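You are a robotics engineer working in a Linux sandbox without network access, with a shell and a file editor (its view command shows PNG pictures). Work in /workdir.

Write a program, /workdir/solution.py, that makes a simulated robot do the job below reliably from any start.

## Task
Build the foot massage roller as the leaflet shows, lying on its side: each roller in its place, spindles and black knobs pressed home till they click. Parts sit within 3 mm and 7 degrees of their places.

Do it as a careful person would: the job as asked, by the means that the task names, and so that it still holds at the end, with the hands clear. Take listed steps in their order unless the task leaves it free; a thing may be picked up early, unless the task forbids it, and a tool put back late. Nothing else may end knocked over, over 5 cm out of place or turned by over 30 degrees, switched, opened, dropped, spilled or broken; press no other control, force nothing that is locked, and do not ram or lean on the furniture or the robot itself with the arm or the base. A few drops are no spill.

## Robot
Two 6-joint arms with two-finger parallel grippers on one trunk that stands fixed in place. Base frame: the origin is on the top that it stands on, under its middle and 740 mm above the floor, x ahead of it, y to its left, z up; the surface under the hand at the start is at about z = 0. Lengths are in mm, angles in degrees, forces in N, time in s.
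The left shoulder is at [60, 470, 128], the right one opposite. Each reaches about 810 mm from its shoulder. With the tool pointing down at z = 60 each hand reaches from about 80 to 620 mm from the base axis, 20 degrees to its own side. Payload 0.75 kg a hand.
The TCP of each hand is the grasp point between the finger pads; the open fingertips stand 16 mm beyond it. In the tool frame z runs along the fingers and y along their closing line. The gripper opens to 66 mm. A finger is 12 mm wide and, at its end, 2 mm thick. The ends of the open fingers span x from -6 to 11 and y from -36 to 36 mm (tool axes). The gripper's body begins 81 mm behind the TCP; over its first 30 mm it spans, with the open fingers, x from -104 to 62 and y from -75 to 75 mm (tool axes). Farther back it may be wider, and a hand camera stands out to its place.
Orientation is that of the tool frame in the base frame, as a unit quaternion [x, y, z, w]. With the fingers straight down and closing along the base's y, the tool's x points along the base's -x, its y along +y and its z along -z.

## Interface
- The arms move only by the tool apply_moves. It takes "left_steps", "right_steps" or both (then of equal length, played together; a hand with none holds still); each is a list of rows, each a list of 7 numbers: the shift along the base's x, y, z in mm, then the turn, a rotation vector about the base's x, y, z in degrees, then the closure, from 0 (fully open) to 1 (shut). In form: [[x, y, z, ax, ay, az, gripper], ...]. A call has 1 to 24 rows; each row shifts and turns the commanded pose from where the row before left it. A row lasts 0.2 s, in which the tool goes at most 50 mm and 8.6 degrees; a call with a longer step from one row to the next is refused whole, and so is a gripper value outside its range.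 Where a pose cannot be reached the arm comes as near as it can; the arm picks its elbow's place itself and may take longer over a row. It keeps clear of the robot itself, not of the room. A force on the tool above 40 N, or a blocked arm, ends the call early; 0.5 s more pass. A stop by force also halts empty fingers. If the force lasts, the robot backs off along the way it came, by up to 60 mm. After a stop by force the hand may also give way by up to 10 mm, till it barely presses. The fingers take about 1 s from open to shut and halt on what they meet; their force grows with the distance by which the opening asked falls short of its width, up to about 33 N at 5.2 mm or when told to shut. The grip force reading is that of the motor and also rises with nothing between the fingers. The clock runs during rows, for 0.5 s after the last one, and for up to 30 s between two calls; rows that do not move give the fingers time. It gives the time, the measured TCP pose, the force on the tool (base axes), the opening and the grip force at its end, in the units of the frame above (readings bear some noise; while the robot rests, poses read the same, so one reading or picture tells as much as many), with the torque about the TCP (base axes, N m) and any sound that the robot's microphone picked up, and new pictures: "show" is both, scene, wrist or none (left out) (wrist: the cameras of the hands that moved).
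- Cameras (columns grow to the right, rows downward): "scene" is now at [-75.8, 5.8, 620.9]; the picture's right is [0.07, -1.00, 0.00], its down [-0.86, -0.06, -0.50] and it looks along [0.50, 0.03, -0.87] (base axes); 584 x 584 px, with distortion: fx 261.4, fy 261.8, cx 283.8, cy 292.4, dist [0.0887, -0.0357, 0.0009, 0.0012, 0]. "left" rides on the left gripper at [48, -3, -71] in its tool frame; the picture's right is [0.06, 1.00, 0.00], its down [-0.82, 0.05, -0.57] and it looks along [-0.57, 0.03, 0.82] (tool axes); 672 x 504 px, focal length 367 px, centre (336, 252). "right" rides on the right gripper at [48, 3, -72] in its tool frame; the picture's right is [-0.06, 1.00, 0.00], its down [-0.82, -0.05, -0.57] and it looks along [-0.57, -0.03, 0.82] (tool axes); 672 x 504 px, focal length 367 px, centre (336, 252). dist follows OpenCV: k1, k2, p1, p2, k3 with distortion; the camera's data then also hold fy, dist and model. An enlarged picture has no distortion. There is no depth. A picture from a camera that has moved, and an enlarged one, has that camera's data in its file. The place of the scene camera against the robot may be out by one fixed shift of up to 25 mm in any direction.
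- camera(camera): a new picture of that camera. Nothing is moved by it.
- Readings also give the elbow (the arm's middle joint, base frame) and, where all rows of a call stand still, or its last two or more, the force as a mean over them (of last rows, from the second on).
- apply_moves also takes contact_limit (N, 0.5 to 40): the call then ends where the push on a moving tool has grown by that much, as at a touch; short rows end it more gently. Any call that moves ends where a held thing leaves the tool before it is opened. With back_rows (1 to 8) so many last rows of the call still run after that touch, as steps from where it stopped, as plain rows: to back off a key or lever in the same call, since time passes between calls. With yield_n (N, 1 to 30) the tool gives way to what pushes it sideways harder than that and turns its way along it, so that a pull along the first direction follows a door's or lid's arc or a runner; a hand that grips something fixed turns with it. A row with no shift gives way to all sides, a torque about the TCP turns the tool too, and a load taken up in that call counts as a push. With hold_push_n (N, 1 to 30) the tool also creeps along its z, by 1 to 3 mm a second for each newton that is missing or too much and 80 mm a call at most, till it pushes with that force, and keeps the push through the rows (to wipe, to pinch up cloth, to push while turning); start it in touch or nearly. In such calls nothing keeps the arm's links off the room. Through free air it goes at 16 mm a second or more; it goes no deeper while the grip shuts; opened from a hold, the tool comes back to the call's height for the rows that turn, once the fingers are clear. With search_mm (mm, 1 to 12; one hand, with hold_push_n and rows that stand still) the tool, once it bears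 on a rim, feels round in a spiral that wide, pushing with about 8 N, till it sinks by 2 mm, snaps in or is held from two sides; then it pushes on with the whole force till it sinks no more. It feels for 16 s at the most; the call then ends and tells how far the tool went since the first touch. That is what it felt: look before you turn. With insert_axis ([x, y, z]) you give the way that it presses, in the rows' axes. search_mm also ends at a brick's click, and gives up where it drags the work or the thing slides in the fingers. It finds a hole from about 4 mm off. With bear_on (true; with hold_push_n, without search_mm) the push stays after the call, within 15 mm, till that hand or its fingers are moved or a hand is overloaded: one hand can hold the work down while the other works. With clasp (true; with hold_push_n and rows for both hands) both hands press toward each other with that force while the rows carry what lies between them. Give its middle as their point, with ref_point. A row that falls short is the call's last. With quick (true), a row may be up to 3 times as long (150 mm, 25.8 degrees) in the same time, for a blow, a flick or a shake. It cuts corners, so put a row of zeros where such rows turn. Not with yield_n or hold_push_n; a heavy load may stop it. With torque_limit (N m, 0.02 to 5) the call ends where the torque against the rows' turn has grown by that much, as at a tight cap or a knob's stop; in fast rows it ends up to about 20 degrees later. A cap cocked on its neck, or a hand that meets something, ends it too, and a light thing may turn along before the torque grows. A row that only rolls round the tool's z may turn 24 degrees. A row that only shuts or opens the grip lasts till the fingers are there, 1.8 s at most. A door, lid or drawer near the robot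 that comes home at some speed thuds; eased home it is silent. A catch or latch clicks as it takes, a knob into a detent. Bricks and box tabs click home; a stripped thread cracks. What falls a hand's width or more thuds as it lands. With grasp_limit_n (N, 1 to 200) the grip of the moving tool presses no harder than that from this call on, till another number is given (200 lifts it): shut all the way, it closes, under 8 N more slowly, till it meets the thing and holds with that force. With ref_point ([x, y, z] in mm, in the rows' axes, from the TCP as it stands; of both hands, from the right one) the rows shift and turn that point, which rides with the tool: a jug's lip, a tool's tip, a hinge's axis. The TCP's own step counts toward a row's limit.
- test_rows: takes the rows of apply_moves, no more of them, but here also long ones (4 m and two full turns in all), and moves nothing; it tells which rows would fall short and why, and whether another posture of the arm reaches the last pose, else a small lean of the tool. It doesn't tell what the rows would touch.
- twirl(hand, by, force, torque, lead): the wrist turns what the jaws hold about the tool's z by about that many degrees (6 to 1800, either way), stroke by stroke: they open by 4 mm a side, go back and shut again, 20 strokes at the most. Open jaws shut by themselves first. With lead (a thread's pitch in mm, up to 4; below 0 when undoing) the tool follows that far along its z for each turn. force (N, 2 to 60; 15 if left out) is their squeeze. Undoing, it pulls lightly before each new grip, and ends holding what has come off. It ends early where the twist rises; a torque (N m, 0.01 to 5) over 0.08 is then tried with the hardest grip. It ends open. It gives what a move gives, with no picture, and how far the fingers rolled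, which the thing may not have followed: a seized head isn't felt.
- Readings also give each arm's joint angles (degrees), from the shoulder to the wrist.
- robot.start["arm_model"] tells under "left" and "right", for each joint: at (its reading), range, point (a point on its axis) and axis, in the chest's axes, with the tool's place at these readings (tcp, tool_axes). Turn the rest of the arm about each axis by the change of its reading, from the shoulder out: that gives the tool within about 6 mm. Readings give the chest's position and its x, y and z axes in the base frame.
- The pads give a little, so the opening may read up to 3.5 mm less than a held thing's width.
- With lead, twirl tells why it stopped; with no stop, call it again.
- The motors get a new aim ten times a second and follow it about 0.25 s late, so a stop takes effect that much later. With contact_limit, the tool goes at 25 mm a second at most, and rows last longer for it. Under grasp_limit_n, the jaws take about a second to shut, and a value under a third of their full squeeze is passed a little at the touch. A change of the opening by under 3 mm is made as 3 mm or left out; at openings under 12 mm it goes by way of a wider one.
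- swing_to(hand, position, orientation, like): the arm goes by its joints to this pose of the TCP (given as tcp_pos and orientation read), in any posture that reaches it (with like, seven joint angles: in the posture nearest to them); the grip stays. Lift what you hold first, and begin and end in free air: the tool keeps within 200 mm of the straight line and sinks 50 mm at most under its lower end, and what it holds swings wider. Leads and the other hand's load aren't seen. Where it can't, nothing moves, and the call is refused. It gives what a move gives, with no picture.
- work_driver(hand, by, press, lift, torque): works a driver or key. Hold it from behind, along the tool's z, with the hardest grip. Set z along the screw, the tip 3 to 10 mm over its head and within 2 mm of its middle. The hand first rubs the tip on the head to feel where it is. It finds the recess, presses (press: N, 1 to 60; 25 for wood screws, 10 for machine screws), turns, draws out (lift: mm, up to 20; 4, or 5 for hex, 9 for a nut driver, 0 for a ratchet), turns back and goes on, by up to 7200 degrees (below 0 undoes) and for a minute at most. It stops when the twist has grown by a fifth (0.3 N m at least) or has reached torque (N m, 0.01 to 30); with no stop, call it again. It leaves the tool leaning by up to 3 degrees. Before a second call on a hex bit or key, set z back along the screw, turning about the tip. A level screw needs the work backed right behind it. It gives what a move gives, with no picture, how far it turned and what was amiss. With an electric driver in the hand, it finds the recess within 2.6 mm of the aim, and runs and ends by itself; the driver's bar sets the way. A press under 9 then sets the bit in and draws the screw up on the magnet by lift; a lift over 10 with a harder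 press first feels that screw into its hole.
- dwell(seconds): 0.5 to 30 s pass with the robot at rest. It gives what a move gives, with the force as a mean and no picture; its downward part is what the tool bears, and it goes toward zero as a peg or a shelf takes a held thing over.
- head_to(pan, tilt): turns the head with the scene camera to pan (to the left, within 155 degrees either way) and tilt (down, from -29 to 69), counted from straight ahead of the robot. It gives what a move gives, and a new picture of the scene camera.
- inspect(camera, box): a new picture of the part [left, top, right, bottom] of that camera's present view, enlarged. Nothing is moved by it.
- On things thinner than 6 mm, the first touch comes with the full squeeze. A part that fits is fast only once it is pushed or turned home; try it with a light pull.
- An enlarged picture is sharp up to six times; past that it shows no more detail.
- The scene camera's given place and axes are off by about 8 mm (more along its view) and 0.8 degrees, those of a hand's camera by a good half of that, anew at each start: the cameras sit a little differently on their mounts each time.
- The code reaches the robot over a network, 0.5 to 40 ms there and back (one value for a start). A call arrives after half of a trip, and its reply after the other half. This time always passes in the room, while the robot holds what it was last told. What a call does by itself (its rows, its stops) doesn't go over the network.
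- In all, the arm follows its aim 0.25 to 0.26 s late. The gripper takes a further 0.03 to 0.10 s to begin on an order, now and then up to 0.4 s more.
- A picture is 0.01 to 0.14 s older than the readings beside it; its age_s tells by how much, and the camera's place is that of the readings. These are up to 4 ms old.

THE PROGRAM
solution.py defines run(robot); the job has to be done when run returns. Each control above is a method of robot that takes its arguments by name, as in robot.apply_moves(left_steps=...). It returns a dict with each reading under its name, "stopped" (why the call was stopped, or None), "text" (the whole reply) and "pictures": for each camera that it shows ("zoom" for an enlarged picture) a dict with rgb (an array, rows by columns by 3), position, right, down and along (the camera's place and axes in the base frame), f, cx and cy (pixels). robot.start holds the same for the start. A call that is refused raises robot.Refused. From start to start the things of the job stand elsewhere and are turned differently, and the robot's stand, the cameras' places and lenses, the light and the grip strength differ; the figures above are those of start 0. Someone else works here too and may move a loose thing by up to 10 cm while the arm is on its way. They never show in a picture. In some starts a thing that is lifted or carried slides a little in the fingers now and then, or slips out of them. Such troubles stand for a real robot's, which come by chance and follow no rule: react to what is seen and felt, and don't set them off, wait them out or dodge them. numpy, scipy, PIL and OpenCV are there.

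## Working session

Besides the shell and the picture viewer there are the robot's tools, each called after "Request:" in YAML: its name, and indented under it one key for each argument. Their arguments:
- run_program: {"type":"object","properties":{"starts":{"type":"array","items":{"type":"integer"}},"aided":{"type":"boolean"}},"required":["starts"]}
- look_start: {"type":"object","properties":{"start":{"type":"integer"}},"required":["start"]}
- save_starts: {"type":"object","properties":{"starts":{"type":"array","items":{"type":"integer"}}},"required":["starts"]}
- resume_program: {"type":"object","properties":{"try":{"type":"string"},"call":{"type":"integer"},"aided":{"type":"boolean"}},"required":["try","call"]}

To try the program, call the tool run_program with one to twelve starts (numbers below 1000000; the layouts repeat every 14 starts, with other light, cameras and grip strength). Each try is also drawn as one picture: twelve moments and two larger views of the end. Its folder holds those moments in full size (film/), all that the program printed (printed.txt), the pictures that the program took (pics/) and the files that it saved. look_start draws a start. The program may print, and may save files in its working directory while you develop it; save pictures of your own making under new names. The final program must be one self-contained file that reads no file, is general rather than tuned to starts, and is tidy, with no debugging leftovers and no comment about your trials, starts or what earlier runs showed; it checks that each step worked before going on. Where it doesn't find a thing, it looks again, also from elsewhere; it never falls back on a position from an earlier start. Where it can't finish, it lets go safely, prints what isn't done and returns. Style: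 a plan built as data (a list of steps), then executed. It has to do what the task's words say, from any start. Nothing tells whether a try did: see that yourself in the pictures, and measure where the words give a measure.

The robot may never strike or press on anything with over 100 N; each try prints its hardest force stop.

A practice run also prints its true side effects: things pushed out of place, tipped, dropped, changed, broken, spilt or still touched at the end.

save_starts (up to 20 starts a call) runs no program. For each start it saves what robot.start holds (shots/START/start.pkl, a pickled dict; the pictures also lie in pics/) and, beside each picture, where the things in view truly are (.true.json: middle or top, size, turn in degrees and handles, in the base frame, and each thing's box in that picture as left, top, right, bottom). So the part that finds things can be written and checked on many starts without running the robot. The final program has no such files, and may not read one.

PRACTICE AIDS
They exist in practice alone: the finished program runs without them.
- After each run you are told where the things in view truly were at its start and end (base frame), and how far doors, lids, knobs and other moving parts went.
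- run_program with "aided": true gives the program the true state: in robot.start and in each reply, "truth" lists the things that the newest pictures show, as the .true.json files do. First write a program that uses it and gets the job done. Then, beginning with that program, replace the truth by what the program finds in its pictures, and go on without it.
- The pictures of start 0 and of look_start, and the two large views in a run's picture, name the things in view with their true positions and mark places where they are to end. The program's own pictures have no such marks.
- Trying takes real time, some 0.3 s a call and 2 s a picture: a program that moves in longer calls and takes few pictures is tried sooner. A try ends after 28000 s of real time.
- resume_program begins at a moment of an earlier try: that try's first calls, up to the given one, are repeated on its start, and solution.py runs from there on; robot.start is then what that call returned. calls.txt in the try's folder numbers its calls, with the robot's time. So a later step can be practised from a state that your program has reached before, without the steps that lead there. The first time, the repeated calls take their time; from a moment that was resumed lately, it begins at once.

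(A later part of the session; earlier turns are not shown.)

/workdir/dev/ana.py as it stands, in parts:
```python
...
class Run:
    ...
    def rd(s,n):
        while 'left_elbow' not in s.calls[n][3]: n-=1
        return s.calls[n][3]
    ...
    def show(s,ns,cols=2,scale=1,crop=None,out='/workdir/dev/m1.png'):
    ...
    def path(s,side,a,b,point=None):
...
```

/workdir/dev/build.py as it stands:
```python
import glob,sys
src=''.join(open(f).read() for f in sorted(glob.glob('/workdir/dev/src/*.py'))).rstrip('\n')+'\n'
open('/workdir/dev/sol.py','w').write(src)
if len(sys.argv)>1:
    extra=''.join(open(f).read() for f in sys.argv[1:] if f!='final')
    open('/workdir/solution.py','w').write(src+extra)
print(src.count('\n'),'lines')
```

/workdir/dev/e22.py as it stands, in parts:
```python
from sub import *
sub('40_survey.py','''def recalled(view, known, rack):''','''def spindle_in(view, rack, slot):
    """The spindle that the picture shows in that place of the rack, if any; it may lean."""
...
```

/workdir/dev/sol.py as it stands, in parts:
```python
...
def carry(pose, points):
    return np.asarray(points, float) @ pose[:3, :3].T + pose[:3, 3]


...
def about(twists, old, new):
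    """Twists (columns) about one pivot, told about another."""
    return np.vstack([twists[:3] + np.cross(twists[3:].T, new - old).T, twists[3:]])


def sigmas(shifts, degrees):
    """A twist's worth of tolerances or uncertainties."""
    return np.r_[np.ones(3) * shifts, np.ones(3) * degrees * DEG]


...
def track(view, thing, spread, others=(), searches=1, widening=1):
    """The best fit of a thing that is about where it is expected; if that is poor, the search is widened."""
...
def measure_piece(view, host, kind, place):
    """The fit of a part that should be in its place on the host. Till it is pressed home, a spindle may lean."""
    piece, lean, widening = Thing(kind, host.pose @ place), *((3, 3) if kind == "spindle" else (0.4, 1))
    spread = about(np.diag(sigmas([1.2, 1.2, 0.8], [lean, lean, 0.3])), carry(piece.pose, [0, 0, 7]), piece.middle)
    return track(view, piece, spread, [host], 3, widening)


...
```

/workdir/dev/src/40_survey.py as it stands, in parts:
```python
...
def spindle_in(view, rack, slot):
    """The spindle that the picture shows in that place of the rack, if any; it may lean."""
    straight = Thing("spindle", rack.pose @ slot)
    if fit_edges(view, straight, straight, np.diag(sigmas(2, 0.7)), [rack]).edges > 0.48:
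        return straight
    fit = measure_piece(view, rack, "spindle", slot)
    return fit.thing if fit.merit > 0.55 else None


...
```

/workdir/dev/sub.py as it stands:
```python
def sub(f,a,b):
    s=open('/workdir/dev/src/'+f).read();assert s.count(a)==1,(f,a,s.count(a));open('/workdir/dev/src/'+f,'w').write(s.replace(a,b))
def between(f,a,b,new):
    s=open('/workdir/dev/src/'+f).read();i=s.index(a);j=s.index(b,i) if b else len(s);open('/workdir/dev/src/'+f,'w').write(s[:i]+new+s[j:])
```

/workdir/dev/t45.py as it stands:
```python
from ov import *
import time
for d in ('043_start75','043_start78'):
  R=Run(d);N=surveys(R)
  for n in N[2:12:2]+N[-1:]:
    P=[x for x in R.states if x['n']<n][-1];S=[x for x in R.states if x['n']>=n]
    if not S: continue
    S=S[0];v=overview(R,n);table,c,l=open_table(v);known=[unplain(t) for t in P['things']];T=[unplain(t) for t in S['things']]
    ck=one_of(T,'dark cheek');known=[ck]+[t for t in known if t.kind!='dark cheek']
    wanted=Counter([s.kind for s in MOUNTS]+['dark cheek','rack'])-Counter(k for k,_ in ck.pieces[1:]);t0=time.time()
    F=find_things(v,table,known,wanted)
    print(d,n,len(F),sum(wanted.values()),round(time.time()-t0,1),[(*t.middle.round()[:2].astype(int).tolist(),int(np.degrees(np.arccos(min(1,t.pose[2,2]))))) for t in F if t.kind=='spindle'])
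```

```bash
cd /workdir/runs; grep -v "settled\|dip \|wiggle" 044_start88/trace.txt | sed -n '/STEP spindle 4/,$p' | cut -c1-170 | head -60; echo; grep -v "settled\|dip \|wiggle" 044_start87/trace.txt | grep -B12 -A4 SETBACK | cut -c1-170
```

```text
 153   321 STEP spindle 4 (cpu 88 mem 227)
 153   321   move spindle [  76.2 -273.7   77.8] right tilt20 J[ 70.1 -34.4 149.5  18.1  53.9 -64.3] -> dark cheek [284.3  75.    5.4]
 156   338     spot spindle e0.93 c0.80 s1.00 d[0.3 0.  0.2][ 0. -0.  0.]
 159   341     spot spindle e0.94 c0.70 s1.00 d[-0.2 -0.1 -0.2][-0.3 -0.1  0. ]
 162   346    took gap 8.6
 166   353     measure_load spindle e0.93 c0.84 s0.43 d[-0.3 -0.8  0. ][-0.1 -0.2  0. ]
 166   353       swing [-0.  -0.1 -0. ][ 0. -0.  0.] tip [299.6  70.9  29. ]
 166   353     measure_host dark cheek e0.93 c0.84 s0.21 d[-0.1  0.  -0.4][-0.   0.   0.1]
 172   359    enter True miss[-0.1 -0.3  5.1  0.4  0.   1.7] F2.5
 173   360    lowered miss[-1.   0.1 -1.3  0.6  0.2  1.3] F0.3 J[69.3 37.8 61.7 -3.8 61.1  5.5]
 175   362    bottomed miss[-0.4  0.9 -0.8 -0.1 -0.1  0.1] F-1.3
 182   372     measure_piece spindle e0.62 c0.58 s1.00 d[-1.5 22.3 -0.5][-15.5  -5.4   0.1]
 183   372     measure_piece spindle e0.80 c0.91 s1.00 d[-0.4 -5.  -0. ][ 4.5 -0.3  0. ]
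 183   372   REVIEW changed 0
 183   372     measure_piece spindle e0.63 c0.57 s1.00 d[-1.7 22.8 -0.5][-15.9  -5.3   0.1]
 184   372     measure_piece spindle e0.81 c0.91 s1.00 d[-0.3 -5.1 -0. ][ 4.5 -0.3  0. ]
 184   372   survey 22 missing {} lying [] cheek [265.4   3.6  -0.1] pieces 0
 184   372 STEP spindle 4 (cpu 92 mem 236)
 184   372   move spindle [  73.3 -251.6   77.2] right tilt30 J[ 70.2 -15.4 140.8  19.   59.6 -82.6] -> dark cheek [284.9  76.    5.4]
 188   383     spot spindle e0.26 c0.50 s1.00 d[0.1 1.9 0.5][ 0.5 -0.5  0. ]
 188   383   SETBACK the spindle is no longer where it was
 192   389     measure_piece spindle e0.62 c0.57 s1.00 d[-1.9 22.1 -0.5][-15.5  -5.1   0.1]
 193   389     measure_piece spindle e0.82 c0.92 s1.00 d[-0.3 -5.  -0. ][ 4.5 -0.3  0. ]
 193   389   survey 22 missing {} lying [] cheek [265.4   3.6  -0.1] pieces 0
 193   389 STEP spindle 4 (cpu 95 mem 238)
 193   389   move spindle [  73.2 -252.3   77.2] right tilt30 J[ 69.9 -15.7 141.1  19.5  59.5 -83.2] -> dark cheek [284.9  76.    5.4]
 197   399     spot spindle e0.28 c0.41 s1.00 d[0.9 2.6 0.6][ 0.4 -0.4  0. ]
 197   399   SETBACK the spindle is no longer where it was
 201   405     measure_piece spindle e0.61 c0.57 s1.00 d[-1.7 22.6 -0.5][-15.8  -5.1   0.1]
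 202   405     measure_piece spindle e0.81 c0.91 s1.00 d[-0.3 -5.  -0. ][ 4.5 -0.3  0. ]
 202   405   survey 22 missing {} lying [] cheek [265.4   3.6  -0.1] pieces 0
 202   405 STEP spindle 4 (cpu 97 mem 239)
 202   405   move spindle [  73.4 -251.8   77.1] right tilt30 J[ 70.  -15.4 140.9  19.3  59.6 -83. ] -> dark cheek [284.9  76.    5.4]
 206   414     spot spindle e0.31 c0.45 s1.00 d[ 1.7  0.9 -0.3][ 0.4 -0.2  0. ]
 206   414   SETBACK the spindle is no longer where it was
 210   420     measure_piece spindle e0.54 c0.56 s1.00 d[-2.  21.9 -0.4][-15.8  -4.8   0.1]
 211   420     measure_piece spindle e0.81 c0.92 s1.00 d[-0.3 -5.  -0. ][ 4.5 -0.3  0. ]
 211   420   survey 22 missing {} lying [] cheek [265.4   3.6  -0.1] pieces 0
 211   420 STEP spindle 4 (cpu 99 mem 239)
 211   420   move spindle [  73.  -252.6   77.2] right tilt30 J[ 69.8 -15.5 141.   19.6  59.7 -83.2] -> dark cheek [284.9  76.    5.4]
 215   430     spot spindle e0.23 c0.39 s1.00 d[-0.5  1.3  0.6][-0.1 -0.1  0. ]
 215   430   SETBACK the spindle is no longer where it was
 219   436     measure_piece spindle e0.58 c0.55 s1.00 d[-2.  22.6 -0.5][-16.   -4.9   0.1]
 220   436     measure_piece spindle e0.80 c0.91 s1.00 d[-0.3 -5.1 -0. ][ 4.5 -0.3  0. ]
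 220   436   survey 22 missing {} lying [] cheek [265.4   3.6  -0.1] pieces 0
 220   436 STEP spindle 4 (cpu 102 mem 239)
 220   436   move spindle [  73.1 -251.9   77.1] right tilt30 J[ 70.  -15.3 140.8  19.4  59.8 -83. ] -> dark cheek [285.   76.    5.4]
 224   445     spot spindle e0.31 c0.44 s1.00 d[-0.3  1.8  0.7][ 0.3 -0.4  0. ]
 224   445   SETBACK the spindle is no longer where it was
 228   452     measure_piece spindle e0.60 c0.55 s1.00 d[-1.8 22.2 -0.5][-15.8  -4.9   0.1]
 229   452     measure_piece spindle e0.80 c0.91 s1.00 d[-0.3 -5.1 -0. ][ 4.5 -0.3  0. ]
 229   452   survey 22 missing {} lying [] cheek [265.4   3.6  -0.1] pieces 0
 229   452 STEP spindle 4 (cpu 104 mem 239)

 195   323   survey 20 missing {} lying [] cheek [246.1  12.1  -0. ] pieces 2
 195   323 STEP pressing home spindle 3 (cpu 44 mem 224)
 199   331     measure_host dark cheek e0.92 c0.80 s0.45 d[-0.1  0.2 -0.5][-0.   0.  -0.2]
 199   331     measure_piece spindle e0.90 c0.89 s1.00 d[ 0.3 -0.2  0.2][-0.   0.3  0. ]
 205   337    bear_down right [248.8  -7.7 151. ] J[67.3 22.9 69.7  1.2 81.7 -2.1] F0.3
 209   340    ! snap None
 215   349     measure_piece spindle e0.46 c0.54 s1.00 d[-46.1 -20.5  -2.3][ 16.7 -35.6   0.1]
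 215   349     measure_piece spindle e0.32 c0.44 s1.00 d[-22.6   7.6  -0.5][ -5.8 -18.2   0. ]
 215   349   survey 20 missing {} lying [] cheek [246.3  12.2  -0. ] pieces 2
 215   349 STEP spindle 2 (cpu 46 mem 224)
 215   349   move spindle [341.2 257.4  78. ] left tilt0 J[-37.4   2.7 108.2  -0.2  71.2  55.9] -> dark cheek [255.9  35.8   5.4]
 219   356     spot spindle e0.61 c0.45 s1.00 d[-0.3  0.2  0. ][-0.2 -0.  -0. ]
 219   356   SETBACK the spindle is no longer where it was
 222   360     measure_piece spindle e0.23 c0.48 s1.00 d[-18.6 -36.5  -1. ][ 30.2 -15.5  -0. ]
 222   360     measure_piece spindle e0.40 c0.46 s1.00 d[-41.  -26.6  -0.9][ 22.2 -34.3   0. ]
 222   360   survey 20 missing {} lying [] cheek [246.3  12.2  -0. ] pieces 2
 222   360 STEP spindle 2 (cpu 48 mem 224)
--
 259   405 STEP pressing home spindle 2 (cpu 51 mem 227)
 263   414     measure_host dark cheek e0.81 c0.88 s1.41 d[-0.3 -0.7 -0. ][ 0.  -0.1 -0.1]
 263   414     measure_piece spindle e0.79 c0.93 s1.00 d[-0.3  0.2  0.1][-0.1  0.  -0. ]
 273   423    bear_down left [254.4  37.6 151.4] J[-65.8  25.7  65.6   0.7  93.1 -64.2] F3.5
 277   427    ! snap None
 283   436     measure_piece spindle e0.41 c0.41 s1.00 d[-37.3 -21.6  -1.1][ 18.2 -31.1   0. ]
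 283   436     measure_piece spindle e0.58 c0.47 s1.00 d[-46.3   0.9  -1.9][ -0.8 -35.6  -0. ]
 283   436     measure_piece spindle e0.31 c0.47 s1.00 d[-22.4   8.1  -0.5][ -6.5 -18.3   0. ]
 283   436   survey 19 missing {} lying [] cheek [246.   12.7  -0.1] pieces 3
 283   436 STEP spindle 1 (cpu 53 mem 227)
 283   436   move spindle [340.1 257.6  78. ] left tilt0 J[-37.6   2.5 108.4  -0.2  71.2  55.4] -> dark cheek [259.8  86.5   5.3]
 287   444     spot spindle e0.61 c0.46 s1.00 d[-0.5 -0.1  0. ][-0.1  0.  -0. ]
 287   444   SETBACK the spindle is no longer where it was
 290   447     measure_piece spindle e0.42 c0.47 s1.00 d[-26.6 -22.9  -0.8][ 20.  -21.9   0. ]
 290   447     measure_piece spindle e0.32 c0.40 s1.00 d[-33.8  -5.7  -0.5][  4.6 -28.9  -0. ]
 290   447     measure_piece spindle e0.29 c0.46 s1.00 d[-23.3   7.7  -0.5][ -6.2 -19.1   0. ]
 290   447   survey 19 missing {} lying [] cheek [246.   12.7  -0.1] pieces 3
```

```bash
cd /workdir/dev; cat src/80_handling.py
```

```text
# ---------------------------------------------------------------- taking, seating and pressing

GOOD_FIT = 0.55
TOUCH = 26  # N, the push at which a way that should be free is given up


def spot(arm, thing, others):
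    """Where the hand's camera sees a thing that should be about where it was."""
    lean = 1.5 if thing.kind == "spindle" and thing.upright else 0.4
    yaw = 2 if isinstance(thing.shape, Board) else 0.1 if abs(thing.pose[2, 2]) > 0.9 else 5
    fit = track(arm.look(), thing, np.diag(sigmas([3, 3, 1.2], [lean, lean, yaw])), others, 2)
    return fit.thing if fit.merit > GOOD_FIT else None


def take(arm, terrain, leg, others):
    """Takes a part up, if the hand's camera finds it where it should be."""
    thing, grip = leg.thing, GRIPS[leg.thing.kind]
    arm.grip(grip.opening)
    travel(arm, terrain, thing.pose @ leg.grasp @ shift(z=-STAND_OFF))
    for back in (32, 3):
        thing = spot(arm, thing, others)
        if thing is None or np.linalg.norm(thing.middle - leg.thing.middle) > 12:
            raise Gone(leg.thing)
        goal = thing.pose @ leg.grasp
        arm.line(goal @ shift(z=-back), 12, contact_limit=TOUCH)
        arm.settle(goal @ shift(z=-back), sigmas(2, 1.5))
    arm.settle(goal, sigmas(0.8, 1))
    if np.any(abs(arm.miss(goal)) > sigmas(3, 3)):
        raise Setback(f"the fingers do not get round the {thing.kind}")
    arm.grip(0)
    if not 0.65 * grip.width < arm.gap < grip.width + 4:
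        arm.grip(grip.opening)
        raise Setback(f"the fingers missed the {thing.kind}")
    arm.load = thing.at(inverse(leg.hold))


def fit_held_spindle(view, expected, axis, spread, others):
    """The fit of a spindle in the fingers. Little but its far end tells how it has swung about that axis."""
    lengthwise = np.r_[expected.pose[:3, 2], 0, 0, 0]
    spread = spread - 0.7 * np.outer(lengthwise, lengthwise @ spread)
    rough = track(view, expected, spread, others, 3, 2.5).thing
    near, far = sorted([0, rough.shape.height], key=lambda z: np.linalg.norm(carry(rough.pose, [0, 0, z]) - view.eye))

    def rated(swing):
        guess = rough.at(screw(np.r_[0, 0, 0, axis * swing * DEG], carry(rough.pose, [0, 0, near])) @ rough.pose)
        fit = fit_edges(view, guess, guess, spread, others)
        middle, tip = view.project(carry(fit.thing.pose, [rough.shape.middle, [0, 0, far]]))
        ahead = unit(tip - middle)
        end = tip + ahead * ((view.project(fit.thing.skin[::7]) - tip) @ ahead).max()
        inside, outside = sample(view.mask("pale", 1), end + np.outer([-5, 4], ahead), 0.3)
        slid = abs((fit.thing.middle - expected.middle) @ lengthwise[:3])
        return fit.edges + 0.4 * (inside - outside) - 0.012 * slid, fit

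    return max(map(rated, span(-5, 5, 0.5)), key=lambda rating: rating[0])[1]


def measure_load(arm, view, others):
    """Finds how the part sits in the fingers, in which it may have slid or swung."""
    hand, load = arm.hand, arm.load.at(arm.hand @ arm.load.pose)
    give = np.kron(np.eye(2), hand[:3, :3]) @ np.diag(sigmas([3, 1, 3], [1, 4, 1]))
    spread = about(give, carry(hand, [0, 0, -5]), load.middle)
    if load.kind == "spindle":
        fit = fit_held_spindle(view, load, hand[:3, 1], spread, others)
    else:
        fit = track(view, load, spread, others, 3)
    if fit.merit < 0.5:
        raise Setback(f"the {load.kind} is not to be made out in the fingers")
    arm.load = fit.thing.at(inverse(hand) @ fit.thing.pose)
    return fit.thing


def measure_piece(view, host, kind, place):
    """The fit of a part that should be in its place on the host. Till it is pressed home, a spindle may lean."""
    piece, lean, widening = Thing(kind, host.pose @ place), *((3, 3) if kind == "spindle" else (0.4, 1))
    spread = about(np.diag(sigmas([1.2, 1.2, 0.8], [lean, lean, 0.3])), carry(piece.pose, [0, 0, 7]), piece.middle)
    return track(view, piece, spread, [host], 3, widening)


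def measure_host(view, host, others):
    """Where the hand's camera sees the thing that is worked on."""
    fit = track(view, host, np.diag(sigmas([2.5, 2.5, 1.2], [0.3, 0.3, 0.8])), others, 2)
    if (fit.merit < 0.42 and fit.match < 0.7) or np.linalg.norm(fit.thing.middle - host.middle) > 12:
        raise Setback(f"the {host.kind} is not where it was")
    return fit.thing


def viewpoint(arm, terrain, hand, host, marks):
    """A pose near that one from which the hand's camera sees the marks past the fingers and their load."""
    lens, skin = arm.lens(), moving_skin(arm.gap, arm.load)
    targets = np.vstack([mark + [0, 0, 1] + ring(8, 0, 5)[0] for mark in marks])

    def cost(offset):
        pose = shift(*offset) @ hand
        if arm.leeway(pose) < -1 or terrain.overlap(carry(pose, skin), 12) > -6:
            return np.inf
        lens.pose = pose @ arm.camera_on_hand
        solids = host.solids + (arm.load.at(pose @ arm.load.pose).solids if arm.load else [])
        seen = lens.shows(targets) & ~rays_blocked(lens.eye, targets, solids)
        return np.linalg.norm(offset) / 150 - seen.mean()

    return shift(*min(grid(span(-48, 48, 12), span(-48, 48, 12), [0, 25]), key=cost)) @ hand


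def aligned(hand, load, pose):
    """The pose nearest to the hand's in which its load is in that pose."""
    if isinstance(load.shape, Board):
        return pose @ inverse(load.pose)
    axes = inverse(pose) @ hand @ load.pose
    if axes[2, 2] < 0:
        pose = pose @ shift(z=load.shape.height) @ turn("y", 180)
        axes = inverse(pose) @ hand @ load.pose
    return pose @ turn("z", np.arctan2(axes[1, 0] - axes[0, 1], axes[0, 0] + axes[1, 1]) / DEG) @ inverse(load.pose)


def enter(arm, goal, entry, doubt):
    """Feeds the load into or onto its guide; tells whether it went.

    Where it lands on the rim, it is lifted and aimed anew, nearer to the camera or farther off by that doubt.
    """
    tip = arm.load.pose[:3, 3]
    tolerance = sigmas([0.45, 0.45, 0.9], [0.7, 0.7, 0.3 if isinstance(arm.load.shape, Board) else 4])
    ahead = unit((carry(goal, tip) - carry(goal, arm.camera_on_hand[:3, 3])) * [1, 1, 0])

    def depth():
        return arm.miss(mouth, tip)[2]

    arm.line(shift(z=entry + 10) @ goal)
    for offset in (0, 0, doubt, -doubt):
        arc, mouth = arm.shoulder_arc(tip), shift(*offset * ahead) @ shift(z=entry) @ goal
        arm.settle(shift(*2 * arc / arc[2]) @ mouth, tolerance, tip)
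        for _ in range(2):
            if depth() < 1:
                arm.dip(tip, 5.5 - depth())
        for _ in range(3):
            if 0.6 < depth() < 3.5:
                arm.nudge(shift(z=-7) @ mouth, tip, tolerance, free=False)
        if depth() >= 3.5:
            return True
        for _ in range(3):
            if depth() > -1:
                arm.dip(tip, -3.5)
    return False


def lower(arm, goal):
    """Lowers the load straight down; tells how far short of the goal it stays."""
    tip = arm.load.pose[:3, 3]
    while (left := -arm.miss(goal, tip)[2]) > 8:
        arm.line(shift(z=max(left - 35, 3)) @ goal, 8, contact_limit=TOUCH)
        if -arm.miss(goal, tip)[2] > left - 2:
            return left
    arm.settle(goal, sigmas(1, 1.5), tip, 3)
    return -arm.miss(goal, tip)[2]


def bottom_out(arm, goal):
    """Feels for the floor of a spindle's hole, which may lie past the goal, and leaves the spindle upright on it."""
    tip = arm.load.pose[:3, 3]
    for _ in range(4):
        past = arm.miss(goal, tip)[2]
        arm.line(shift(z=-past - 4) @ goal)
        if arm.miss(goal, tip)[2] < past + 2.5:
            break
    arm.relax()
    arm.settle(shift(z=-arm.miss(goal, tip)[2]) @ goal, sigmas(1.5, [0.7, 0.7, 4]), tip, 4)


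def release(arm):
    arm.relax()
    arm.load, width = None, GRIPS[arm.load.kind].width
    arm.grip(width + PLAY)
    arm.line(shift(z=20) @ arm.hand, 7)


def set_down(arm, terrain):
    """Lowers the load onto whatever is below it, and lets go."""
    clearance = -terrain.overlap(carry(arm.hand, moving_skin(arm.gap, arm.load)), 4)
    with contextlib.suppress(Setback):
        arm.line(shift(z=-max(clearance - 2, 0)) @ arm.hand, 8, contact_limit=TOUCH)
    if arm.load:
        release(arm)


def insert(arm, seat, hand, slide, others, doubt):
    """Brings the load into its seat on the host, as far as the hand can go with it; tells whether that worked."""
    if not enter(arm, aligned(hand, arm.load, seat.pose), seat.entry, doubt):
        return False
    sunk = arm.load.kind == "spindle"  # its tip is out of sight now
    if not sunk:
        measure_load(arm, arm.look(), others + [seat.host])
    goal = aligned(hand, arm.load, seat.pose)
    off = -arm.miss(goal, arm.load.pose[:3, 3])[:3]
    if np.linalg.norm(off[:2]) > 3 + doubt or off[2] > seat.entry - 1.5:
        return False
    goal = shift(*off[:2], slide) @ goal
    short = lower(arm, goal)
    if sunk:
        bottom_out(arm, goal)
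    return arm.clicks or short < max(3, seat.entry - slide - 20)


def put(arm, terrain, seat, others):
    """Seats the load and lets go of it."""
    for doubt in (1, 2, 3, 1, 2):
        cost, hand, slide = way_to_put(arm, terrain, arm.load, seat)
        if np.isinf(cost):
            raise Setback(f"the {arm.load.kind} cannot be seated as it is held")
        above, host = shift(z=seat.entry + 16) @ hand, seat.host
        mouths = carry(shift(z=seat.entry) @ seat.pose, arm.load.shape.marks * [1, 1, 0])
        travel(arm, terrain, viewpoint(arm, terrain, above, host, mouths) if host else shift(z=10) @ above)
        view = arm.look()
        load = measure_load(arm, view, others + [host] * bool(host))
        if host:
            seat = seat._replace(host=measure_host(view, host, others + [load]))
        goal = aligned(hand, arm.load, seat.pose)
        if np.any(abs(twist_between(hand, goal)[3:]) > 5 * DEG):
            continue
        if insert(arm, seat, hand, slide, others, doubt) if host else lower(arm, goal) < 8:
            release(arm)
            return
        arm.line(shift(z=arm.miss(above)[2]) @ arm.hand, 8)
    raise Setback(f"the {arm.load.kind} does not go into its place")


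def way_to_press(arm, terrain, top):
    """The cost of pressing on that point with the lowest edge of the shut fingers, the hand's pose, and the edge."""
    options = list(itertools.product(range(0, 360, 10), (0, 8, 16, 24, 32, 40, 48)))
    edges = np.array([[4.8 * (tilt > 0), 0, 0] for _, tilt in options])
    hands = np.array([shift(*top) @ pointing(*option) @ shift(*-edge) for option, edge in zip(options, edges)])
    cost, k = cheapest(awkwardness(arm, hands, 40) + 0.3 * (edges[:, 0] > 0),
                       lambda k: tightness(terrain, room_for(arm, shift(z=4) @ hands[k], 0)))
    return cost, hands[k], edges[k]


def press(arms, terrain, assembly, others):
    """Presses the assembly's newest piece down till it clicks."""
    _, *earlier, (kind, place) = assembly.pieces
    top = carry(assembly.pose @ place, [0, 0, SHAPES[kind].height])
    (cost, hand, edge), arm = min(((way_to_press(arm, terrain, top), arm) for arm in arms), key=lambda way: way[0][0])
    if np.isinf(cost):
        raise Setback("no hand can get there to press")
    arm.grip(0)
    travel(arm, terrain, viewpoint(arm, terrain, shift(z=25) @ hand, assembly, [top]))
    view = arm.look()
    host = measure_host(view, assembly.with_pieces(earlier), others + [Thing(kind, assembly.pose @ place)])
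    fit = measure_piece(view, host, kind, place)
    if fit.merit < 0.42:
        raise Setback(f"the {kind} is not in its place")
    hand = shift(*(carry(fit.thing.pose, [0, 0, SHAPES[kind].height]) - top)) @ hand
    tolerance = sigmas([0.5, 0.5, 1], [1.5, 1.5, 5])
    arm.line(shift(z=10) @ hand)
    arm.settle(shift(z=3) @ hand, tolerance, edge)
    arm.nudge(shift(z=-1) @ hand, edge, tolerance)
    arm.bear_down(edge)
    arm.line(shift(z=20) @ hand)
```

```bash
cd /workdir/dev; cat > e23.py <<'E'
from sub import *
sub('40_survey.py','''    fit = measure_piece(view, rack, "spindle", slot)
    return fit.thing if fit.merit > 0.55 else None
''','''    leaning = about(np.diag(sigmas(1, [3, 3, 0.3])), carry(straight.pose, [0, 0, 20]), straight.middle)
    fit = track(view, straight, leaning, [rack], 2)
    return fit.thing if fit.merit > 0.55 and fit.surprise < 2.5 else None
''')
E
python3 e23.py; python3 build.py; python3 t45.py | grep "278\|308"; python3 -c "
from ana import *
R=Run('044_start87');R.show([219,287]);" ; cat ana.py | head -60; grep -v "settled\|dip \|wiggle" ../runs/044_start84/trace.txt | grep -B12 -A12 SETBACK | cut -c1-170
```

```text
2099 lines
043_start75 86 22 22 2.0 [(296, 179, 0), (308, 221, 0), (320, 263, 0), (331, 306, 0)]
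043_start75 112 22 22 0.4 [(296, 179, 0), (308, 221, 0), (319, 263, 0), (331, 306, 0)]
043_start75 170 21 21 0.4 [(296, 178, 0), (308, 221, 0), (319, 263, 0)]
043_start75 234 20 20 0.5 [(308, 221, 0), (320, 263, 0)]
043_start75 278 19 19 1.4 [(277, 89, 3)]
043_start75 308 19 19 0.5 [(277, 89, 3)]
from dbg import *
import re
def unplain(p): return p and Thing(p[0],p[1],p[2])
class Run:
    def __init__(s,name):
        s.dir=glob.glob(f'/workdir/runs/{name}*')[0] if not name.startswith('/') else name
        d=pickle.load(open(s.dir+'/log.pkl','rb'));s.calls={c[0]:c for c in d['calls']};s.fits=d['fits'];s.states=d['states']
        s.pics=sorted(glob.glob(s.dir+'/pics/*.png'),key=lambda f:int(f.split('/')[-1].split('_')[0]))
        s.piccalls=[c[0] for c in d['calls'] if c[1] in('camera','inspect','head_to')]
    def rd(s,n):
        while 'left_elbow' not in s.calls[n][3]: n-=1
        return s.calls[n][3]
    def arm(s,side,n=1e9):
        S=[x for x in s.states if x['n']<=n][-1];d=[a for a in S['arms'] if a['side']==side][0]
        a=Arm.__new__(Arm);a.__dict__.update(d);a.picture={**d['picture'],'rgb':np.zeros(d['picture']['rgb'],np.uint8)};return a
    def pic(s,n):
        P=s.pics[len(s.pics)-len(s.piccalls):];return cv2.imread(P[s.piccalls.index(n)])[...,::-1]
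    def view(s,f):
        rgb=s.pic(f['n']);v=View(dict(rgb=rgb,f=f['f'],cx=f['centre'][0]+.5,cy=f['centre'][1]+.5),f['pose'])
        v.hidden=np.unpackbits(f['hidden'])[:rgb.shape[0]*rgb.shape[1]].reshape(rgb.shape[:2]);return v
    def show(s,ns,cols=2,scale=1,crop=None,out='/workdir/dev/m1.png'):
        ims=[]
        for n in ns:
            F=[f for f in s.fits if f['n']==n];v=s.view(F[0]);best={}
            for f in F:
                if f['who'] not in best or sum(f['score'][:2])>sum(best[f['who']]['score'][:2]): best[f['who']]=f
            T=[unplain(f['fit']) for f in best.values()];im=draw(v,T,scale)
            if crop:
                c=(v.project(carry(T[0].pose,[[0,0,0]]))[0]*scale).astype(int);h=crop*scale;c=np.clip(c,h,np.array(im.shape[1::-1])-h);im=im[c[1]-h:c[1]+h,c[0]-h:c[0]+h].copy()
            cv2.putText(im,str(n),(5,15),0,0.5,(255,255,255));ims.append(im)
        mont(ims,cols,out)
    def path(s,side,a,b,point=None):
        A=s.arm(side,a);last=None
        if point is None:
            f=[f for f in s.fits if f['n']<=a and f['who']=='measure_load'][-1]
            point=carry(inverse(A.hand_at(A.angles_read(s.rd(f['n'])))),f['fit'][1][:3,3])
        for n in range(a,b+1):
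            r=s.rd(n);q=A.angles_read(r);H=A.hand_at(q)
            rows=np.array(s.calls[n][2].get(side+'_steps',[[0]*7]))
            print(n,s.calls[n][1][:5],carry(H,point).round(1),'dq',(0 if last is None else (q-last)/DEG),'F',r[side+'_ft_force'],'cmd',rows[:,:6].sum(0).round(1),r.get('heard') or '');last=q
if __name__=='__main__':
    R=Run(sys.argv[1]);R.show([int(x) for x in sys.argv[2:]])
def joints(R,side):
    """per call: aim, angle, torque"""
    A=R.arm(side);A.errors=np.zeros(21);out=[];C=None
    for n in sorted(R.calls):
        c=R.calls[n];r=c[3]
        if 'left_elbow' not in r: continue
        q=A.angles_read(r);T=A.chain(q)[0]
        if C is None or r.get('stopped'): C=T.copy()
        else:
            for row in c[2].get(side+'_steps',[]):
                C=frame(Rotation.from_rotvec(np.array(row[3:6])*DEG).as_matrix()@C[:3,:3],C[:3,3]+row[:3])
        if side+'_steps' not in c[2]: continue
        J=A.rates(q,T[:3,3]);tau=J.T@np.r_[r[side+'_ft_force'],np.array(r[side+'_moment'])*1000]/1000
        out.append((n,A.solve(C@FINGERTIP)/DEG,q/DEG,tau))
    return out
 670   990     measure_load studded roller e0.98 c0.86 s1.00 d[ 0.1 -0.3 -0.1][ 0.3  0.2 -0. ]
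 670   990     measure_host dark cheek e0.72 c0.80 s1.41 d[ 0.8 -0.2  0.4][ 0.2 -0.1  0.1]
 676   996    enter True miss[-0.8 -1.3  4.7  0.3 -0.7 -0.6] F1.6
 677   996     measure_load studded roller e0.97 c0.88 s1.00 d[ 0.9 -0.8 -0. ][ 0.9  1.1 -0. ]
 680  1001    lowered miss[ 0.2 -0.2 -0.7  0.1  1.   0.2] F3.8 J[  45.7   19.5  101.5   53.1   73.2 -114.9]
 690  1014     measure_piece studded roller e0.87 c0.79 s1.00 d[0.6 0.5 0.1][ 0.  0. -0.]
 690  1014   survey 7 missing {} lying [] cheek [245.    7.7  -0.1] pieces 15
 690  1014 STEP the pale cheek (cpu 79 mem 238)
 690  1014   move pale cheek [138.8   2.7   6.4] left tilt30 J[-74.5  12.8 123.1 -34.5  23.1  61.1] -> dark cheek [245.3   7.7 123.9]
 694  1040     spot pale cheek e0.89 c0.83 s1.09 d[-0.1 -0.5 -0.1][-0.3 -0.2  0.1]
 696  1043     spot pale cheek e0.84 c0.88 s1.04 d[0.2 0.  0.2][-0.1 -0.1  0. ]
 703  1050    ! None stopped in row 2 (left hand): the force on the tool passed its limit at 40 N (the readings are from after the stop); the commanded pose is now the me
 703  1050   SETBACK the left arm was stopped: stopped in row 2 (left hand): the force on the tool passed its limit at 40 N (the readings are from after the stop); the co
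 709  1058     measure_piece studded roller e0.85 c0.79 s1.00 d[0.5 0.6 0.1][ 0.  0. -0.]
 709  1058   survey 7 missing {} lying [] cheek [245.    7.6  -0.1] pieces 15
 709  1058 STEP the pale cheek (cpu 100 mem 243)
 709  1058   move pale cheek [139.6 -10.7   7. ] right tilt48 J[  70.1   12.1  137.   119.9   24.3 -142.4] -> dark cheek [245.4   7.6 123.9]
 714  1090     spot pale cheek e0.92 c0.89 s1.00 d[0.4 2.6 1.4][ 0.4  0.1 -0.1]
 717  1093     spot pale cheek e0.90 c0.91 s1.00 d[0.3 0.4 0.6][ 0.2  0.1 -0. ]
 720  1098    took gap 41.0
 724  1107     measure_load pale cheek e0.83 c0.81 s0.80 d[-2.1 -1.9 -1.6][-1.1  0.2  2.8]
 724  1107     measure_host dark cheek e0.76 c0.88 s0.73 d[ 0.3 -1.2 -0.5][-0.3  0.1 -0.3]
 730  1113    enter True miss[-0.3 -0.4  4.4  1.5 -0.9 -0. ] F1.2
 731  1113     measure_load pale cheek e0.83 c0.78 s0.82 d[-0.   0.2  1.1][ 1.7 -0.3  0.1]
 733  1116    lowered miss[ 0.3 -0.2 -1.   0.1  0.2  0.1] F3.1 J[ 60.9   1.  118.   42.9  24.3 -58.6]
```

View /workdir/dev/m1.png

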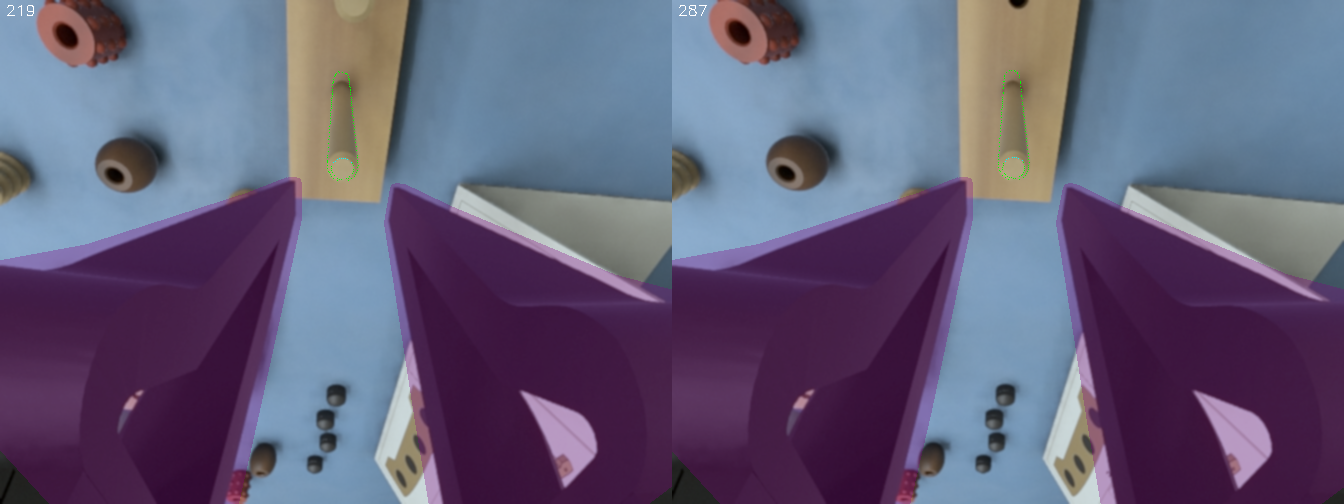

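```bash
cd /workdir/dev; cat ../runs/04*/trace.txt | grep "spot spindle" | awk '{print substr($5,2),substr($6,2)}' | sort -n | head -14 | tr '\n' ';'; echo; sed -n '/ 696 /,/ 703 /p' ../runs/044_start84/trace.txt | cut -c1-150; python3 -c "
from ana import *
R=Run('044_start84');R.path('left',694,704,[0,0,0])
for n in range(697,704): print(n,R.rd(n)['left_joint angles'],R.rd(n)['left_finger_gap'],R.rd(n)['left_elbow'])
R.show([694,696])"; cat src/30_arm.py
```

```text
0.23 0.39;0.26 0.50;0.28 0.41;0.31 0.44;0.31 0.45;0.60 0.48;0.61 0.45;0.61 0.46;0.62 0.51;0.64 0.51;0.64 0.53;0.65 0.52;0.67 0.52;0.68 0.65;
 696  1043     spot pale cheek e0.84 c0.88 s1.04 d[0.2 0.  0.2][-0.1 -0.1  0. ]
 703  1050    ! None stopped in row 2 (left hand): the force on the tool passed its limit at 40 N (the readings are from after the stop); the commande
694 camer [143.7  83.2  66.1] dq 0 F [2.8, -0.5, -6.3] cmd [0 0 0 0 0 0] 
695 apply [139.2  65.6  31.4] dq [-1.76  6.86 -0.55 -5.18 -6.09  4.2 ] F [-1.3, 7.5, 1.7] cmd [ -6.9 -18.2 -42.    0.6   0.5  -0.5] 
696 camer [139.2  65.6  31.4] dq [0. 0. 0. 0. 0. 0.] F [-1.3, 7.5, 1.7] cmd [0 0 0 0 0 0] 
697 apply [138.5  44.2  17.1] dq [-1.27  4.56 -2.3  -4.31 -3.75  3.12] F [0.7, 8.2, 14.6] cmd [ -4.  -15.4 -24.4  -0.3  -0.   -0.3] 
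698 apply [138.3  43.4  17.3] dq [ 0.17  0.22 -0.44 -0.08  0.75  1.09] F [-1.0, 7.1, 20.7] cmd [-1.   5.9 -8.9  2.   0.2 -1. ] 
699 apply [138.5  43.8  17. ] dq [ 0.07 -0.05  0.26 -0.81 -0.3   0.  ] F [4.8, -0.4, 28.2] cmd [-2.3  8.1 -8.5  1.3  0.8  0.4] 
700 apply [138.6  43.7  17. ] dq [-0.02 -0.02  0.03 -0.01 -0.09 -0.11] F [2.7, 2.2, 31.7] cmd [-0.9  3.3 -5.   0.5 -0.  -0.5] 
701 apply [138.7  43.7  17. ] dq [-0.   -0.02  0.11 -0.32 -0.2   0.19] F [3.7, 0.1, 37.4] cmd [-0.9  3.6 -5.2  0.8  0.1 -0.2] 
702 apply [138.5  43.7  17.1] dq [-0.09  0.   -0.1   0.63  0.07 -0.78] F [0.7, 9.1, 37.0] cmd [-0.8  1.6 -4.5  1.1  0.1 -0.8] 
703 apply [138.5  43.4  17. ] dq [ 0.03  0.11 -0.29  0.57  0.41 -0.63] F [0.6, -0.9, 0.1] cmd [-0.3  2.5 -4.9  1.  -0.  -0.4] 
704 apply [136.8  43.   74. ] dq [ -0.04  -6.78  -4.3   11.34   9.91 -12.27] F [-0.7, -1.1, -7.3] cmd [ 4.  -2.3 64.9 -0.6 -0.8  0.8] 
697 [74.5, 11.5, 0.0, 122.8, 34.5, 22.7, -60.4] 65.5 [92.2, 356.1, 410.0]
698 [74.3, 11.7, 0.0, 122.3, 34.6, 23.5, -61.5] 65.5 [92.0, 355.0, 410.1]
699 [74.2, 11.7, 0.0, 122.6, 35.4, 23.2, -61.5] 65.5 [92.0, 355.9, 410.0]
700 [74.2, 11.7, 0.0, 122.6, 35.4, 23.1, -61.4] 65.5 [92.0, 355.9, 410.0]
701 [74.2, 11.6, 0.0, 122.7, 35.7, 22.9, -61.6] 65.9 [92.0, 355.9, 410.0]
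702 [74.3, 11.6, 0.0, 122.6, 35.1, 23.0, -60.8] 65.5 [92.0, 355.9, 410.0]
703 [74.3, 11.7, 0.0, 122.3, 34.5, 23.4, -60.2] 65.9 [91.9, 355.1, 410.1]

# ---------------------------------------------------------------- the arms

UPPER_ARM, FOREARM, WRIST_TO_TCP = np.array([59.55, 0, 300]), 300.0, 199.8
FULL_GAP = 66.0
JOINT_FRICTION = np.array([0.37, 0.62, 0.43, 0.14, 0.15, 0.28]) * DEG  # how far a joint trails its aim
JOINT_SCATTER = np.array([0.10, 0.14, 0.16, 0.11, 0.08, 0.18]) * DEG
JOINT_STIFFNESS = np.array([4, 5, 5, 1, 1, 1]) * 1000 / DEG  # N mm / rad
LAG_TRUST = np.array([0.5, 0.55, 0.6, 0.35, 0.35, 0.45])
JOINT_SETS = [list(joints) for n in range(1, 7) for joints in itertools.combinations(range(6), n)]
# What the readings may be off by: joint zeros, joints giving under weight, the camera's mount, the arm's foot.
ARM_ERRORS = np.r_[np.array([1.5, 1.5, 1.5, 3, 2, 3]) * DEG, np.full(6, 0.25 * DEG), sigmas(5, 0.5), [1.5] * 3]


class Linkage:
    """The geometry of one arm, and the errors of its readings as far as they are known."""

    def __init__(self, side, start):
        self.side, self.inward = side, -1 if side == "left" else 1
        self.shoulder = np.array([60, -470 * self.inward, start["chest position"][2]])
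        self.berth = shift(300, -450 * self.inward, 245) @ pointing(5 * self.inward)
        self.errors = np.zeros(len(ARM_ERRORS))
        self.picture = start["pictures"][side]
        self.mount = inverse(self.chain(self.angles_read(start))[0]) @ given_pose(self.picture)

    def chain(self, angles):
        """The pose of the TCP as the motors reckon it, and a point on each joint's axis, and the axes."""
        pose, points, axes = np.eye(4), [], []
        links = (self.shoulder, (0, 0, 0), UPPER_ARM, (0, 0, FOREARM), (0, 0, 0), (0, 0, 0))
        for link, axis, angle in zip(links, "zyyzyz", angles):
            pose = pose @ shift(*link) @ turn(axis, angle / DEG)
            points.append(pose[:3, 3])
            axes.append(pose[:3, "xyz".index(axis)])
        return pose @ shift(z=WRIST_TO_TCP), np.array(points), np.array(axes)

    def rates(self, angles, pivot):
        """The twist about the pivot that each joint makes."""
        _, points, axes = self.chain(angles)
        return np.c_[np.cross(axes, pivot - points), axes].T

    def angles_read(self, reply):
        """The joint angles, made finer by the other readings."""
        signs = [self.inward, 1, 1, self.inward, 1, self.inward]
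        angles = np.delete(reply[f"{self.side}_joint angles"], 2) * signs * DEG
        tcp, points, _ = self.chain(angles)
        read = frame(Rotation.from_quat(reply[f"{self.side}_orientation"]).as_matrix(), reply[f"{self.side}_tcp_pos"])
        rates = np.vstack([np.eye(6), self.rates(angles, tcp[:3, 3]), self.rates(angles, points[2])[:3] * (np.arange(6) < 2)])
        misses = np.r_[np.zeros(6), twist_between(tcp, read), reply[f"{self.side}_elbow"] - points[2]]
        noise = np.r_[np.full(6, 0.03 * DEG), sigmas(0.06, 0.04), [0.1] * 3]
        return angles + np.linalg.lstsq(rates / noise[:, None], misses / noise, rcond=None)[0]

    def weight_torques(self, angles):
        tcp, points, axes = self.chain(angles)
        masses = ((0.8, (points[1] + points[2]) / 2, 1), (0.75, (points[2] + points[3]) / 2, 2),
                  (0.75, points[3] + 75 * tcp[:3, 2], 5))
        return sum((axes[:, 1] * (place - points)[:, 0] - axes[:, 0] * (place - points)[:, 1])
                   * (np.arange(6) <= last) * mass * 0.00981 for mass, place, last in masses)

    def bend(self, angles):
        return self.errors[:6] + self.errors[6:12] * self.weight_torques(angles)

    def hand_at(self, angles):
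        return shift(*self.errors[18:]) @ self.chain(angles + self.bend(angles))[0] @ FINGERTIP

    @property
    def camera_on_hand(self):
        return inverse(FINGERTIP) @ self.mount @ screw(self.errors[12:18])

    def camera_rates(self, angles):
        """The twist of the camera, about the origin, that each of the errors makes."""
        joints = self.rates(angles + self.bend(angles), -self.errors[18:])
        camera = self.hand_at(angles) @ self.camera_on_hand
        axes = camera[:3, :3]
        mount = np.block([[axes, np.cross(camera[:3, 3], axes.T).T], [0 * axes, axes]])
        return np.c_[joints, joints * self.weight_torques(angles), mount, np.eye(6, 3)]

    def solve(self, hands):
        """Joint readings for one or many poses of the hand, without the give under weight."""
        tcp = hands @ inverse(FINGERTIP)
        x, y, z = np.moveaxis(tcp[..., :3, 3] - WRIST_TO_TCP * tcp[..., :3, 2] - self.shoulder - self.errors[18:], -1, 0)
        upper, crook = np.linalg.norm(UPPER_ARM), np.arctan2(UPPER_ARM[0], UPPER_ARM[2])
        elbow = np.arccos(np.clip((x * x + y * y + z * z - upper ** 2 - FOREARM ** 2) / (2 * upper * FOREARM), -1, 1))
        lean = np.arctan2(np.hypot(x, y), z) - np.arctan2(FOREARM * np.sin(elbow), upper + FOREARM * np.cos(elbow))
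        swing, pitch = np.arctan2(y, x), lean + elbow
        along = np.stack([np.sin(pitch) * np.cos(swing), np.sin(pitch) * np.sin(swing), np.cos(pitch)], -1)
        side = np.stack([-np.sin(swing), np.cos(swing), 0 * swing], -1)
        rest = np.stack([np.cross(side, along), side, along], -2) @ tcp[..., :3, :3]
        return np.stack([swing, lean - crook, elbow + crook, np.arctan2(rest[..., 1, 2], rest[..., 0, 2]),
                         np.arccos(np.clip(rest[..., 2, 2], -1, 1)),
                         np.arctan2(rest[..., 2, 1], -rest[..., 2, 0])], -1) - self.errors[:6]

    def angles_for(self, hand):
        angles = self.solve(hand)
        return angles - self.errors[6:12] * self.weight_torques(angles)

    def leeway(self, hands):
        """How many degrees the joints have to spare in these poses."""
        swing, lean, elbow, roll, flex, spin = np.moveaxis(self.solve(hands), -1, 0) / DEG
        return np.min([75.3 - swing * self.inward, swing * self.inward + 55, 62 - lean, lean + 90, (elbow - 36) / 4,
                       160 - elbow, 160 - abs(roll), flex - 20, 121 - flex, 168 - abs(spin)], 0)

    def strain(self, hands, slack=0.0):
        """How awkward the poses are for the arm; infinite where they are out of its reach."""
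        swing, _, elbow, roll, flex, spin = np.moveaxis(self.solve(hands), -1, 0) / DEG
        strain = sum(np.maximum(excess, 0) ** 2 for excess in (
            (swing * self.inward - 70) / 5, (70 - elbow) / 16, (elbow - 135) / 15, (abs(roll) - 30) / 70,
            (55 - flex) / 20, (flex - 110) / 10, (abs(spin) - 60) / 90))
        return np.where(self.leeway(hands) + slack > 0, strain, np.inf)

    def forearm_skin(self, hand):
        _, points, axes = self.chain(self.solve(hand) + self.errors[:6])
        line = np.linspace(points[2], points[3], 20)
        return np.vstack([line + axes[2] * aside - [0, 0, 35] for aside in (-30, -15, 0, 15, 30)])


class Arm(Linkage):
    """Moves one arm. Its joints are soft, so it keeps count of how far each trails its aim."""

    def __init__(self, robot, side):
        super().__init__(side, robot.start)
        self.robot, self.lag, self.closure, self.clicks = robot, np.zeros(6), 0.0, 0
        self.load = None  # the thing in the fingers, in the hand's frame
        self.take_readings(robot.start)

    def take_readings(self, reply):
        self.angles = self.angles_read(reply)
        self.gap = reply[f"{self.side}_finger_gap"]
        self.push = reply[f"{self.side}_ft_force"][2]
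        self.clicks += "snap" in str(reply.get("heard"))

    @property
    def hand(self):
        return self.hand_at(self.angles)

    @property
    def aim(self):
        return self.angles + self.lag

    def send(self, aims, free=True, **limits):
        """Leads the joints' aims through these angles; a stop on the way is a setback.

        Where the hand is free, the way that the joints really go tells something about their lag.
        """
        rows, last = [], self.aim
        for aim in aims:
            size = twist_between(self.chain(last)[0], self.chain(aim)[0]) / sigmas(40, 7)
            pieces = int(max(np.linalg.norm(size[:3]), np.linalg.norm(size[3:]))) + 1
            poses = [self.chain(angles)[0] for angles in np.linspace(last, aim, pieces + 1)]
            rows += [twist_between(a, b) / sigmas(1, 1) for a, b in zip(poses, poses[1:])]
            last = aim
        rows = [[*map(float, row), self.closure] for row in rows + [np.zeros(6)]]
        before = expected = self.angles
        for aim in aims:
            expected = np.clip(expected, aim - JOINT_FRICTION, aim + JOINT_FRICTION)
        for first in range(0, len(rows), 24):
            reply = self.robot.apply_moves(**{f"{self.side}_steps": rows[first:first + 24]}, **limits)
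            self.take_readings(reply)
            if reply["stopped"]:
                self.lag = np.zeros(6)
            if self.load and self.gap < 4:
                kind, self.load = self.load.kind, None
                raise Setback(f"the {kind} slipped out of the fingers")
            if reply["stopped"]:
                raise Setback(f"the {self.side} arm was stopped: {reply['stopped']}")
        trust = 0.8 if abs(self.angles - before).max() > 3 * DEG else LAG_TRUST
        self.lag = last - self.angles + free * trust * (self.angles - expected)

    def follow(self, hands, **limits):
        path = [self.angles] + [self.angles_for(hand) for hand in hands]
        aims, lag = [], self.lag
        for a, b in zip(path, path[1:]):
            lag = np.where(abs(b - a) > 0.1 * DEG, np.sign(b - a) * JOINT_FRICTION, lag)
            aims.append(b + lag)
        self.send(aims, **limits)

    def line(self, goal, step=20, **limits):
        start = self.hand
        way = twist_between(start, goal)
        count = int(max(np.linalg.norm(way[:3]) / step, np.linalg.norm(way[3:]) / (5 * DEG))) + 1
        hands = np.array([screw(way * (k + 1) / count, start[:3, 3]) @ start for k in range(count)])
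        if self.leeway(goal) < min(-2.5, self.leeway(start)):
            raise Setback("that is out of the arm's reach")
        self.follow(hands, **limits)

    def miss(self, goal, point=(0, 0, 0)):
        return twist_between(self.hand @ shift(*point), goal @ shift(*point))

    def nudge(self, goal, point, tolerance, free=True):
        """One small step toward the goal. Each joint that moves adds scatter, so it moves only those worth it."""
        miss = self.miss(goal, point) / tolerance
        rates = self.rates(self.angles + self.errors[:6], carry(self.hand, point)) / tolerance[:, None]

        def outcome(joints):
            used = rates[:, joints]
            turns = np.linalg.solve(used.T @ used + np.eye(len(joints)) / (3 * DEG) ** 2, used.T @ miss)
            reverses = np.sign(turns) * self.lag[joints] < 0.3 * JOINT_FRICTION[joints]
            scatter = used * JOINT_SCATTER[joints] * np.where(reverses, 1.2, 1)
            return ((used @ turns - miss) ** 2).sum() + (scatter ** 2).sum() + 0.25 * len(joints), joints, turns

        _, joints, turns = min(map(outcome, JOINT_SETS), key=lambda result: result[0])
        aim = self.angles + np.clip(self.lag, -0.6 * JOINT_FRICTION, 0.6 * JOINT_FRICTION)
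        aim[joints] = self.angles[joints] + turns + np.sign(turns) * JOINT_FRICTION[joints]
        self.send([aim], free)

    def settle(self, goal, tolerance, point=(0, 0, 0), tries=14):
        """Brings a point of the hand within tolerance of where the goal puts it."""
        for attempt in range(tries):
            if np.all(abs(self.miss(goal, point)) < tolerance * (1 + attempt / tries)):
                return
            self.nudge(goal, point, tolerance)

    def shoulder_arc(self, point):
        """How a point of the hand moves for each radian that the shoulder leans."""
        return self.rates(self.angles + self.errors[:6], carry(self.hand, point))[:3, 1]

    def dip(self, point, depth):
        """Lowers a point of the hand by the shoulder alone, which strays least."""
        lean = -depth / self.shoulder_arc(point)[2]
        aim = self.aim
        aim[1] = self.angles[1] + lean + np.sign(lean) * JOINT_FRICTION[1]
        self.send([aim], free=False)

    def relax(self):
        """Stops pushing on whatever the hand touches."""
        if np.any(abs(self.lag) > 1.2 * JOINT_FRICTION):
            self.send([self.angles + np.clip(self.lag, -0.8 * JOINT_FRICTION, 0.8 * JOINT_FRICTION)])

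    def bear_down(self, point, step=4, most=28):
        """Pushes straight down with a point of the hand, by steps of so many newtons, till something clicks."""
        turns = -step * self.rates(self.angles + self.errors[:6], carry(self.hand, point))[2] / JOINT_STIFFNESS
        first, lag, clicks, start = self.aim, self.lag, self.clicks, self.hand
        aim = first
        while self.clicks == clicks and np.all(abs(aim - first) <= abs(turns) * (most / step - 0.5)):
            aim = aim + turns
            self.send([aim], free=False)
            if np.linalg.norm(self.miss(start, point)) > 9:
                break
        self.send(np.linspace(aim, first, 5)[1:])
        self.lag = lag
        if self.clicks == clicks:
            raise Setback("no click was heard")

    def grip(self, gap):
        self.closure = float(np.clip(1 - gap / FULL_GAP, 0, 1))
        self.send([self.aim])

    def lens(self):
        lens = Lens(self.picture, self.hand @ self.camera_on_hand)
        lens.hide_fingers(self.hand, self.gap)
        return lens

    def look(self):
        lens = self.lens()
        view = View(self.robot.camera(camera=self.side)["pictures"][self.side], lens.pose)
        view.hidden = lens.hidden
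        return view


def pointing(heading, tilt=0.0):
    """A hand that points down, its camera looking along the heading, and tilted that way."""
    return turn("z", heading) @ turn("y", 180 - tilt)
```

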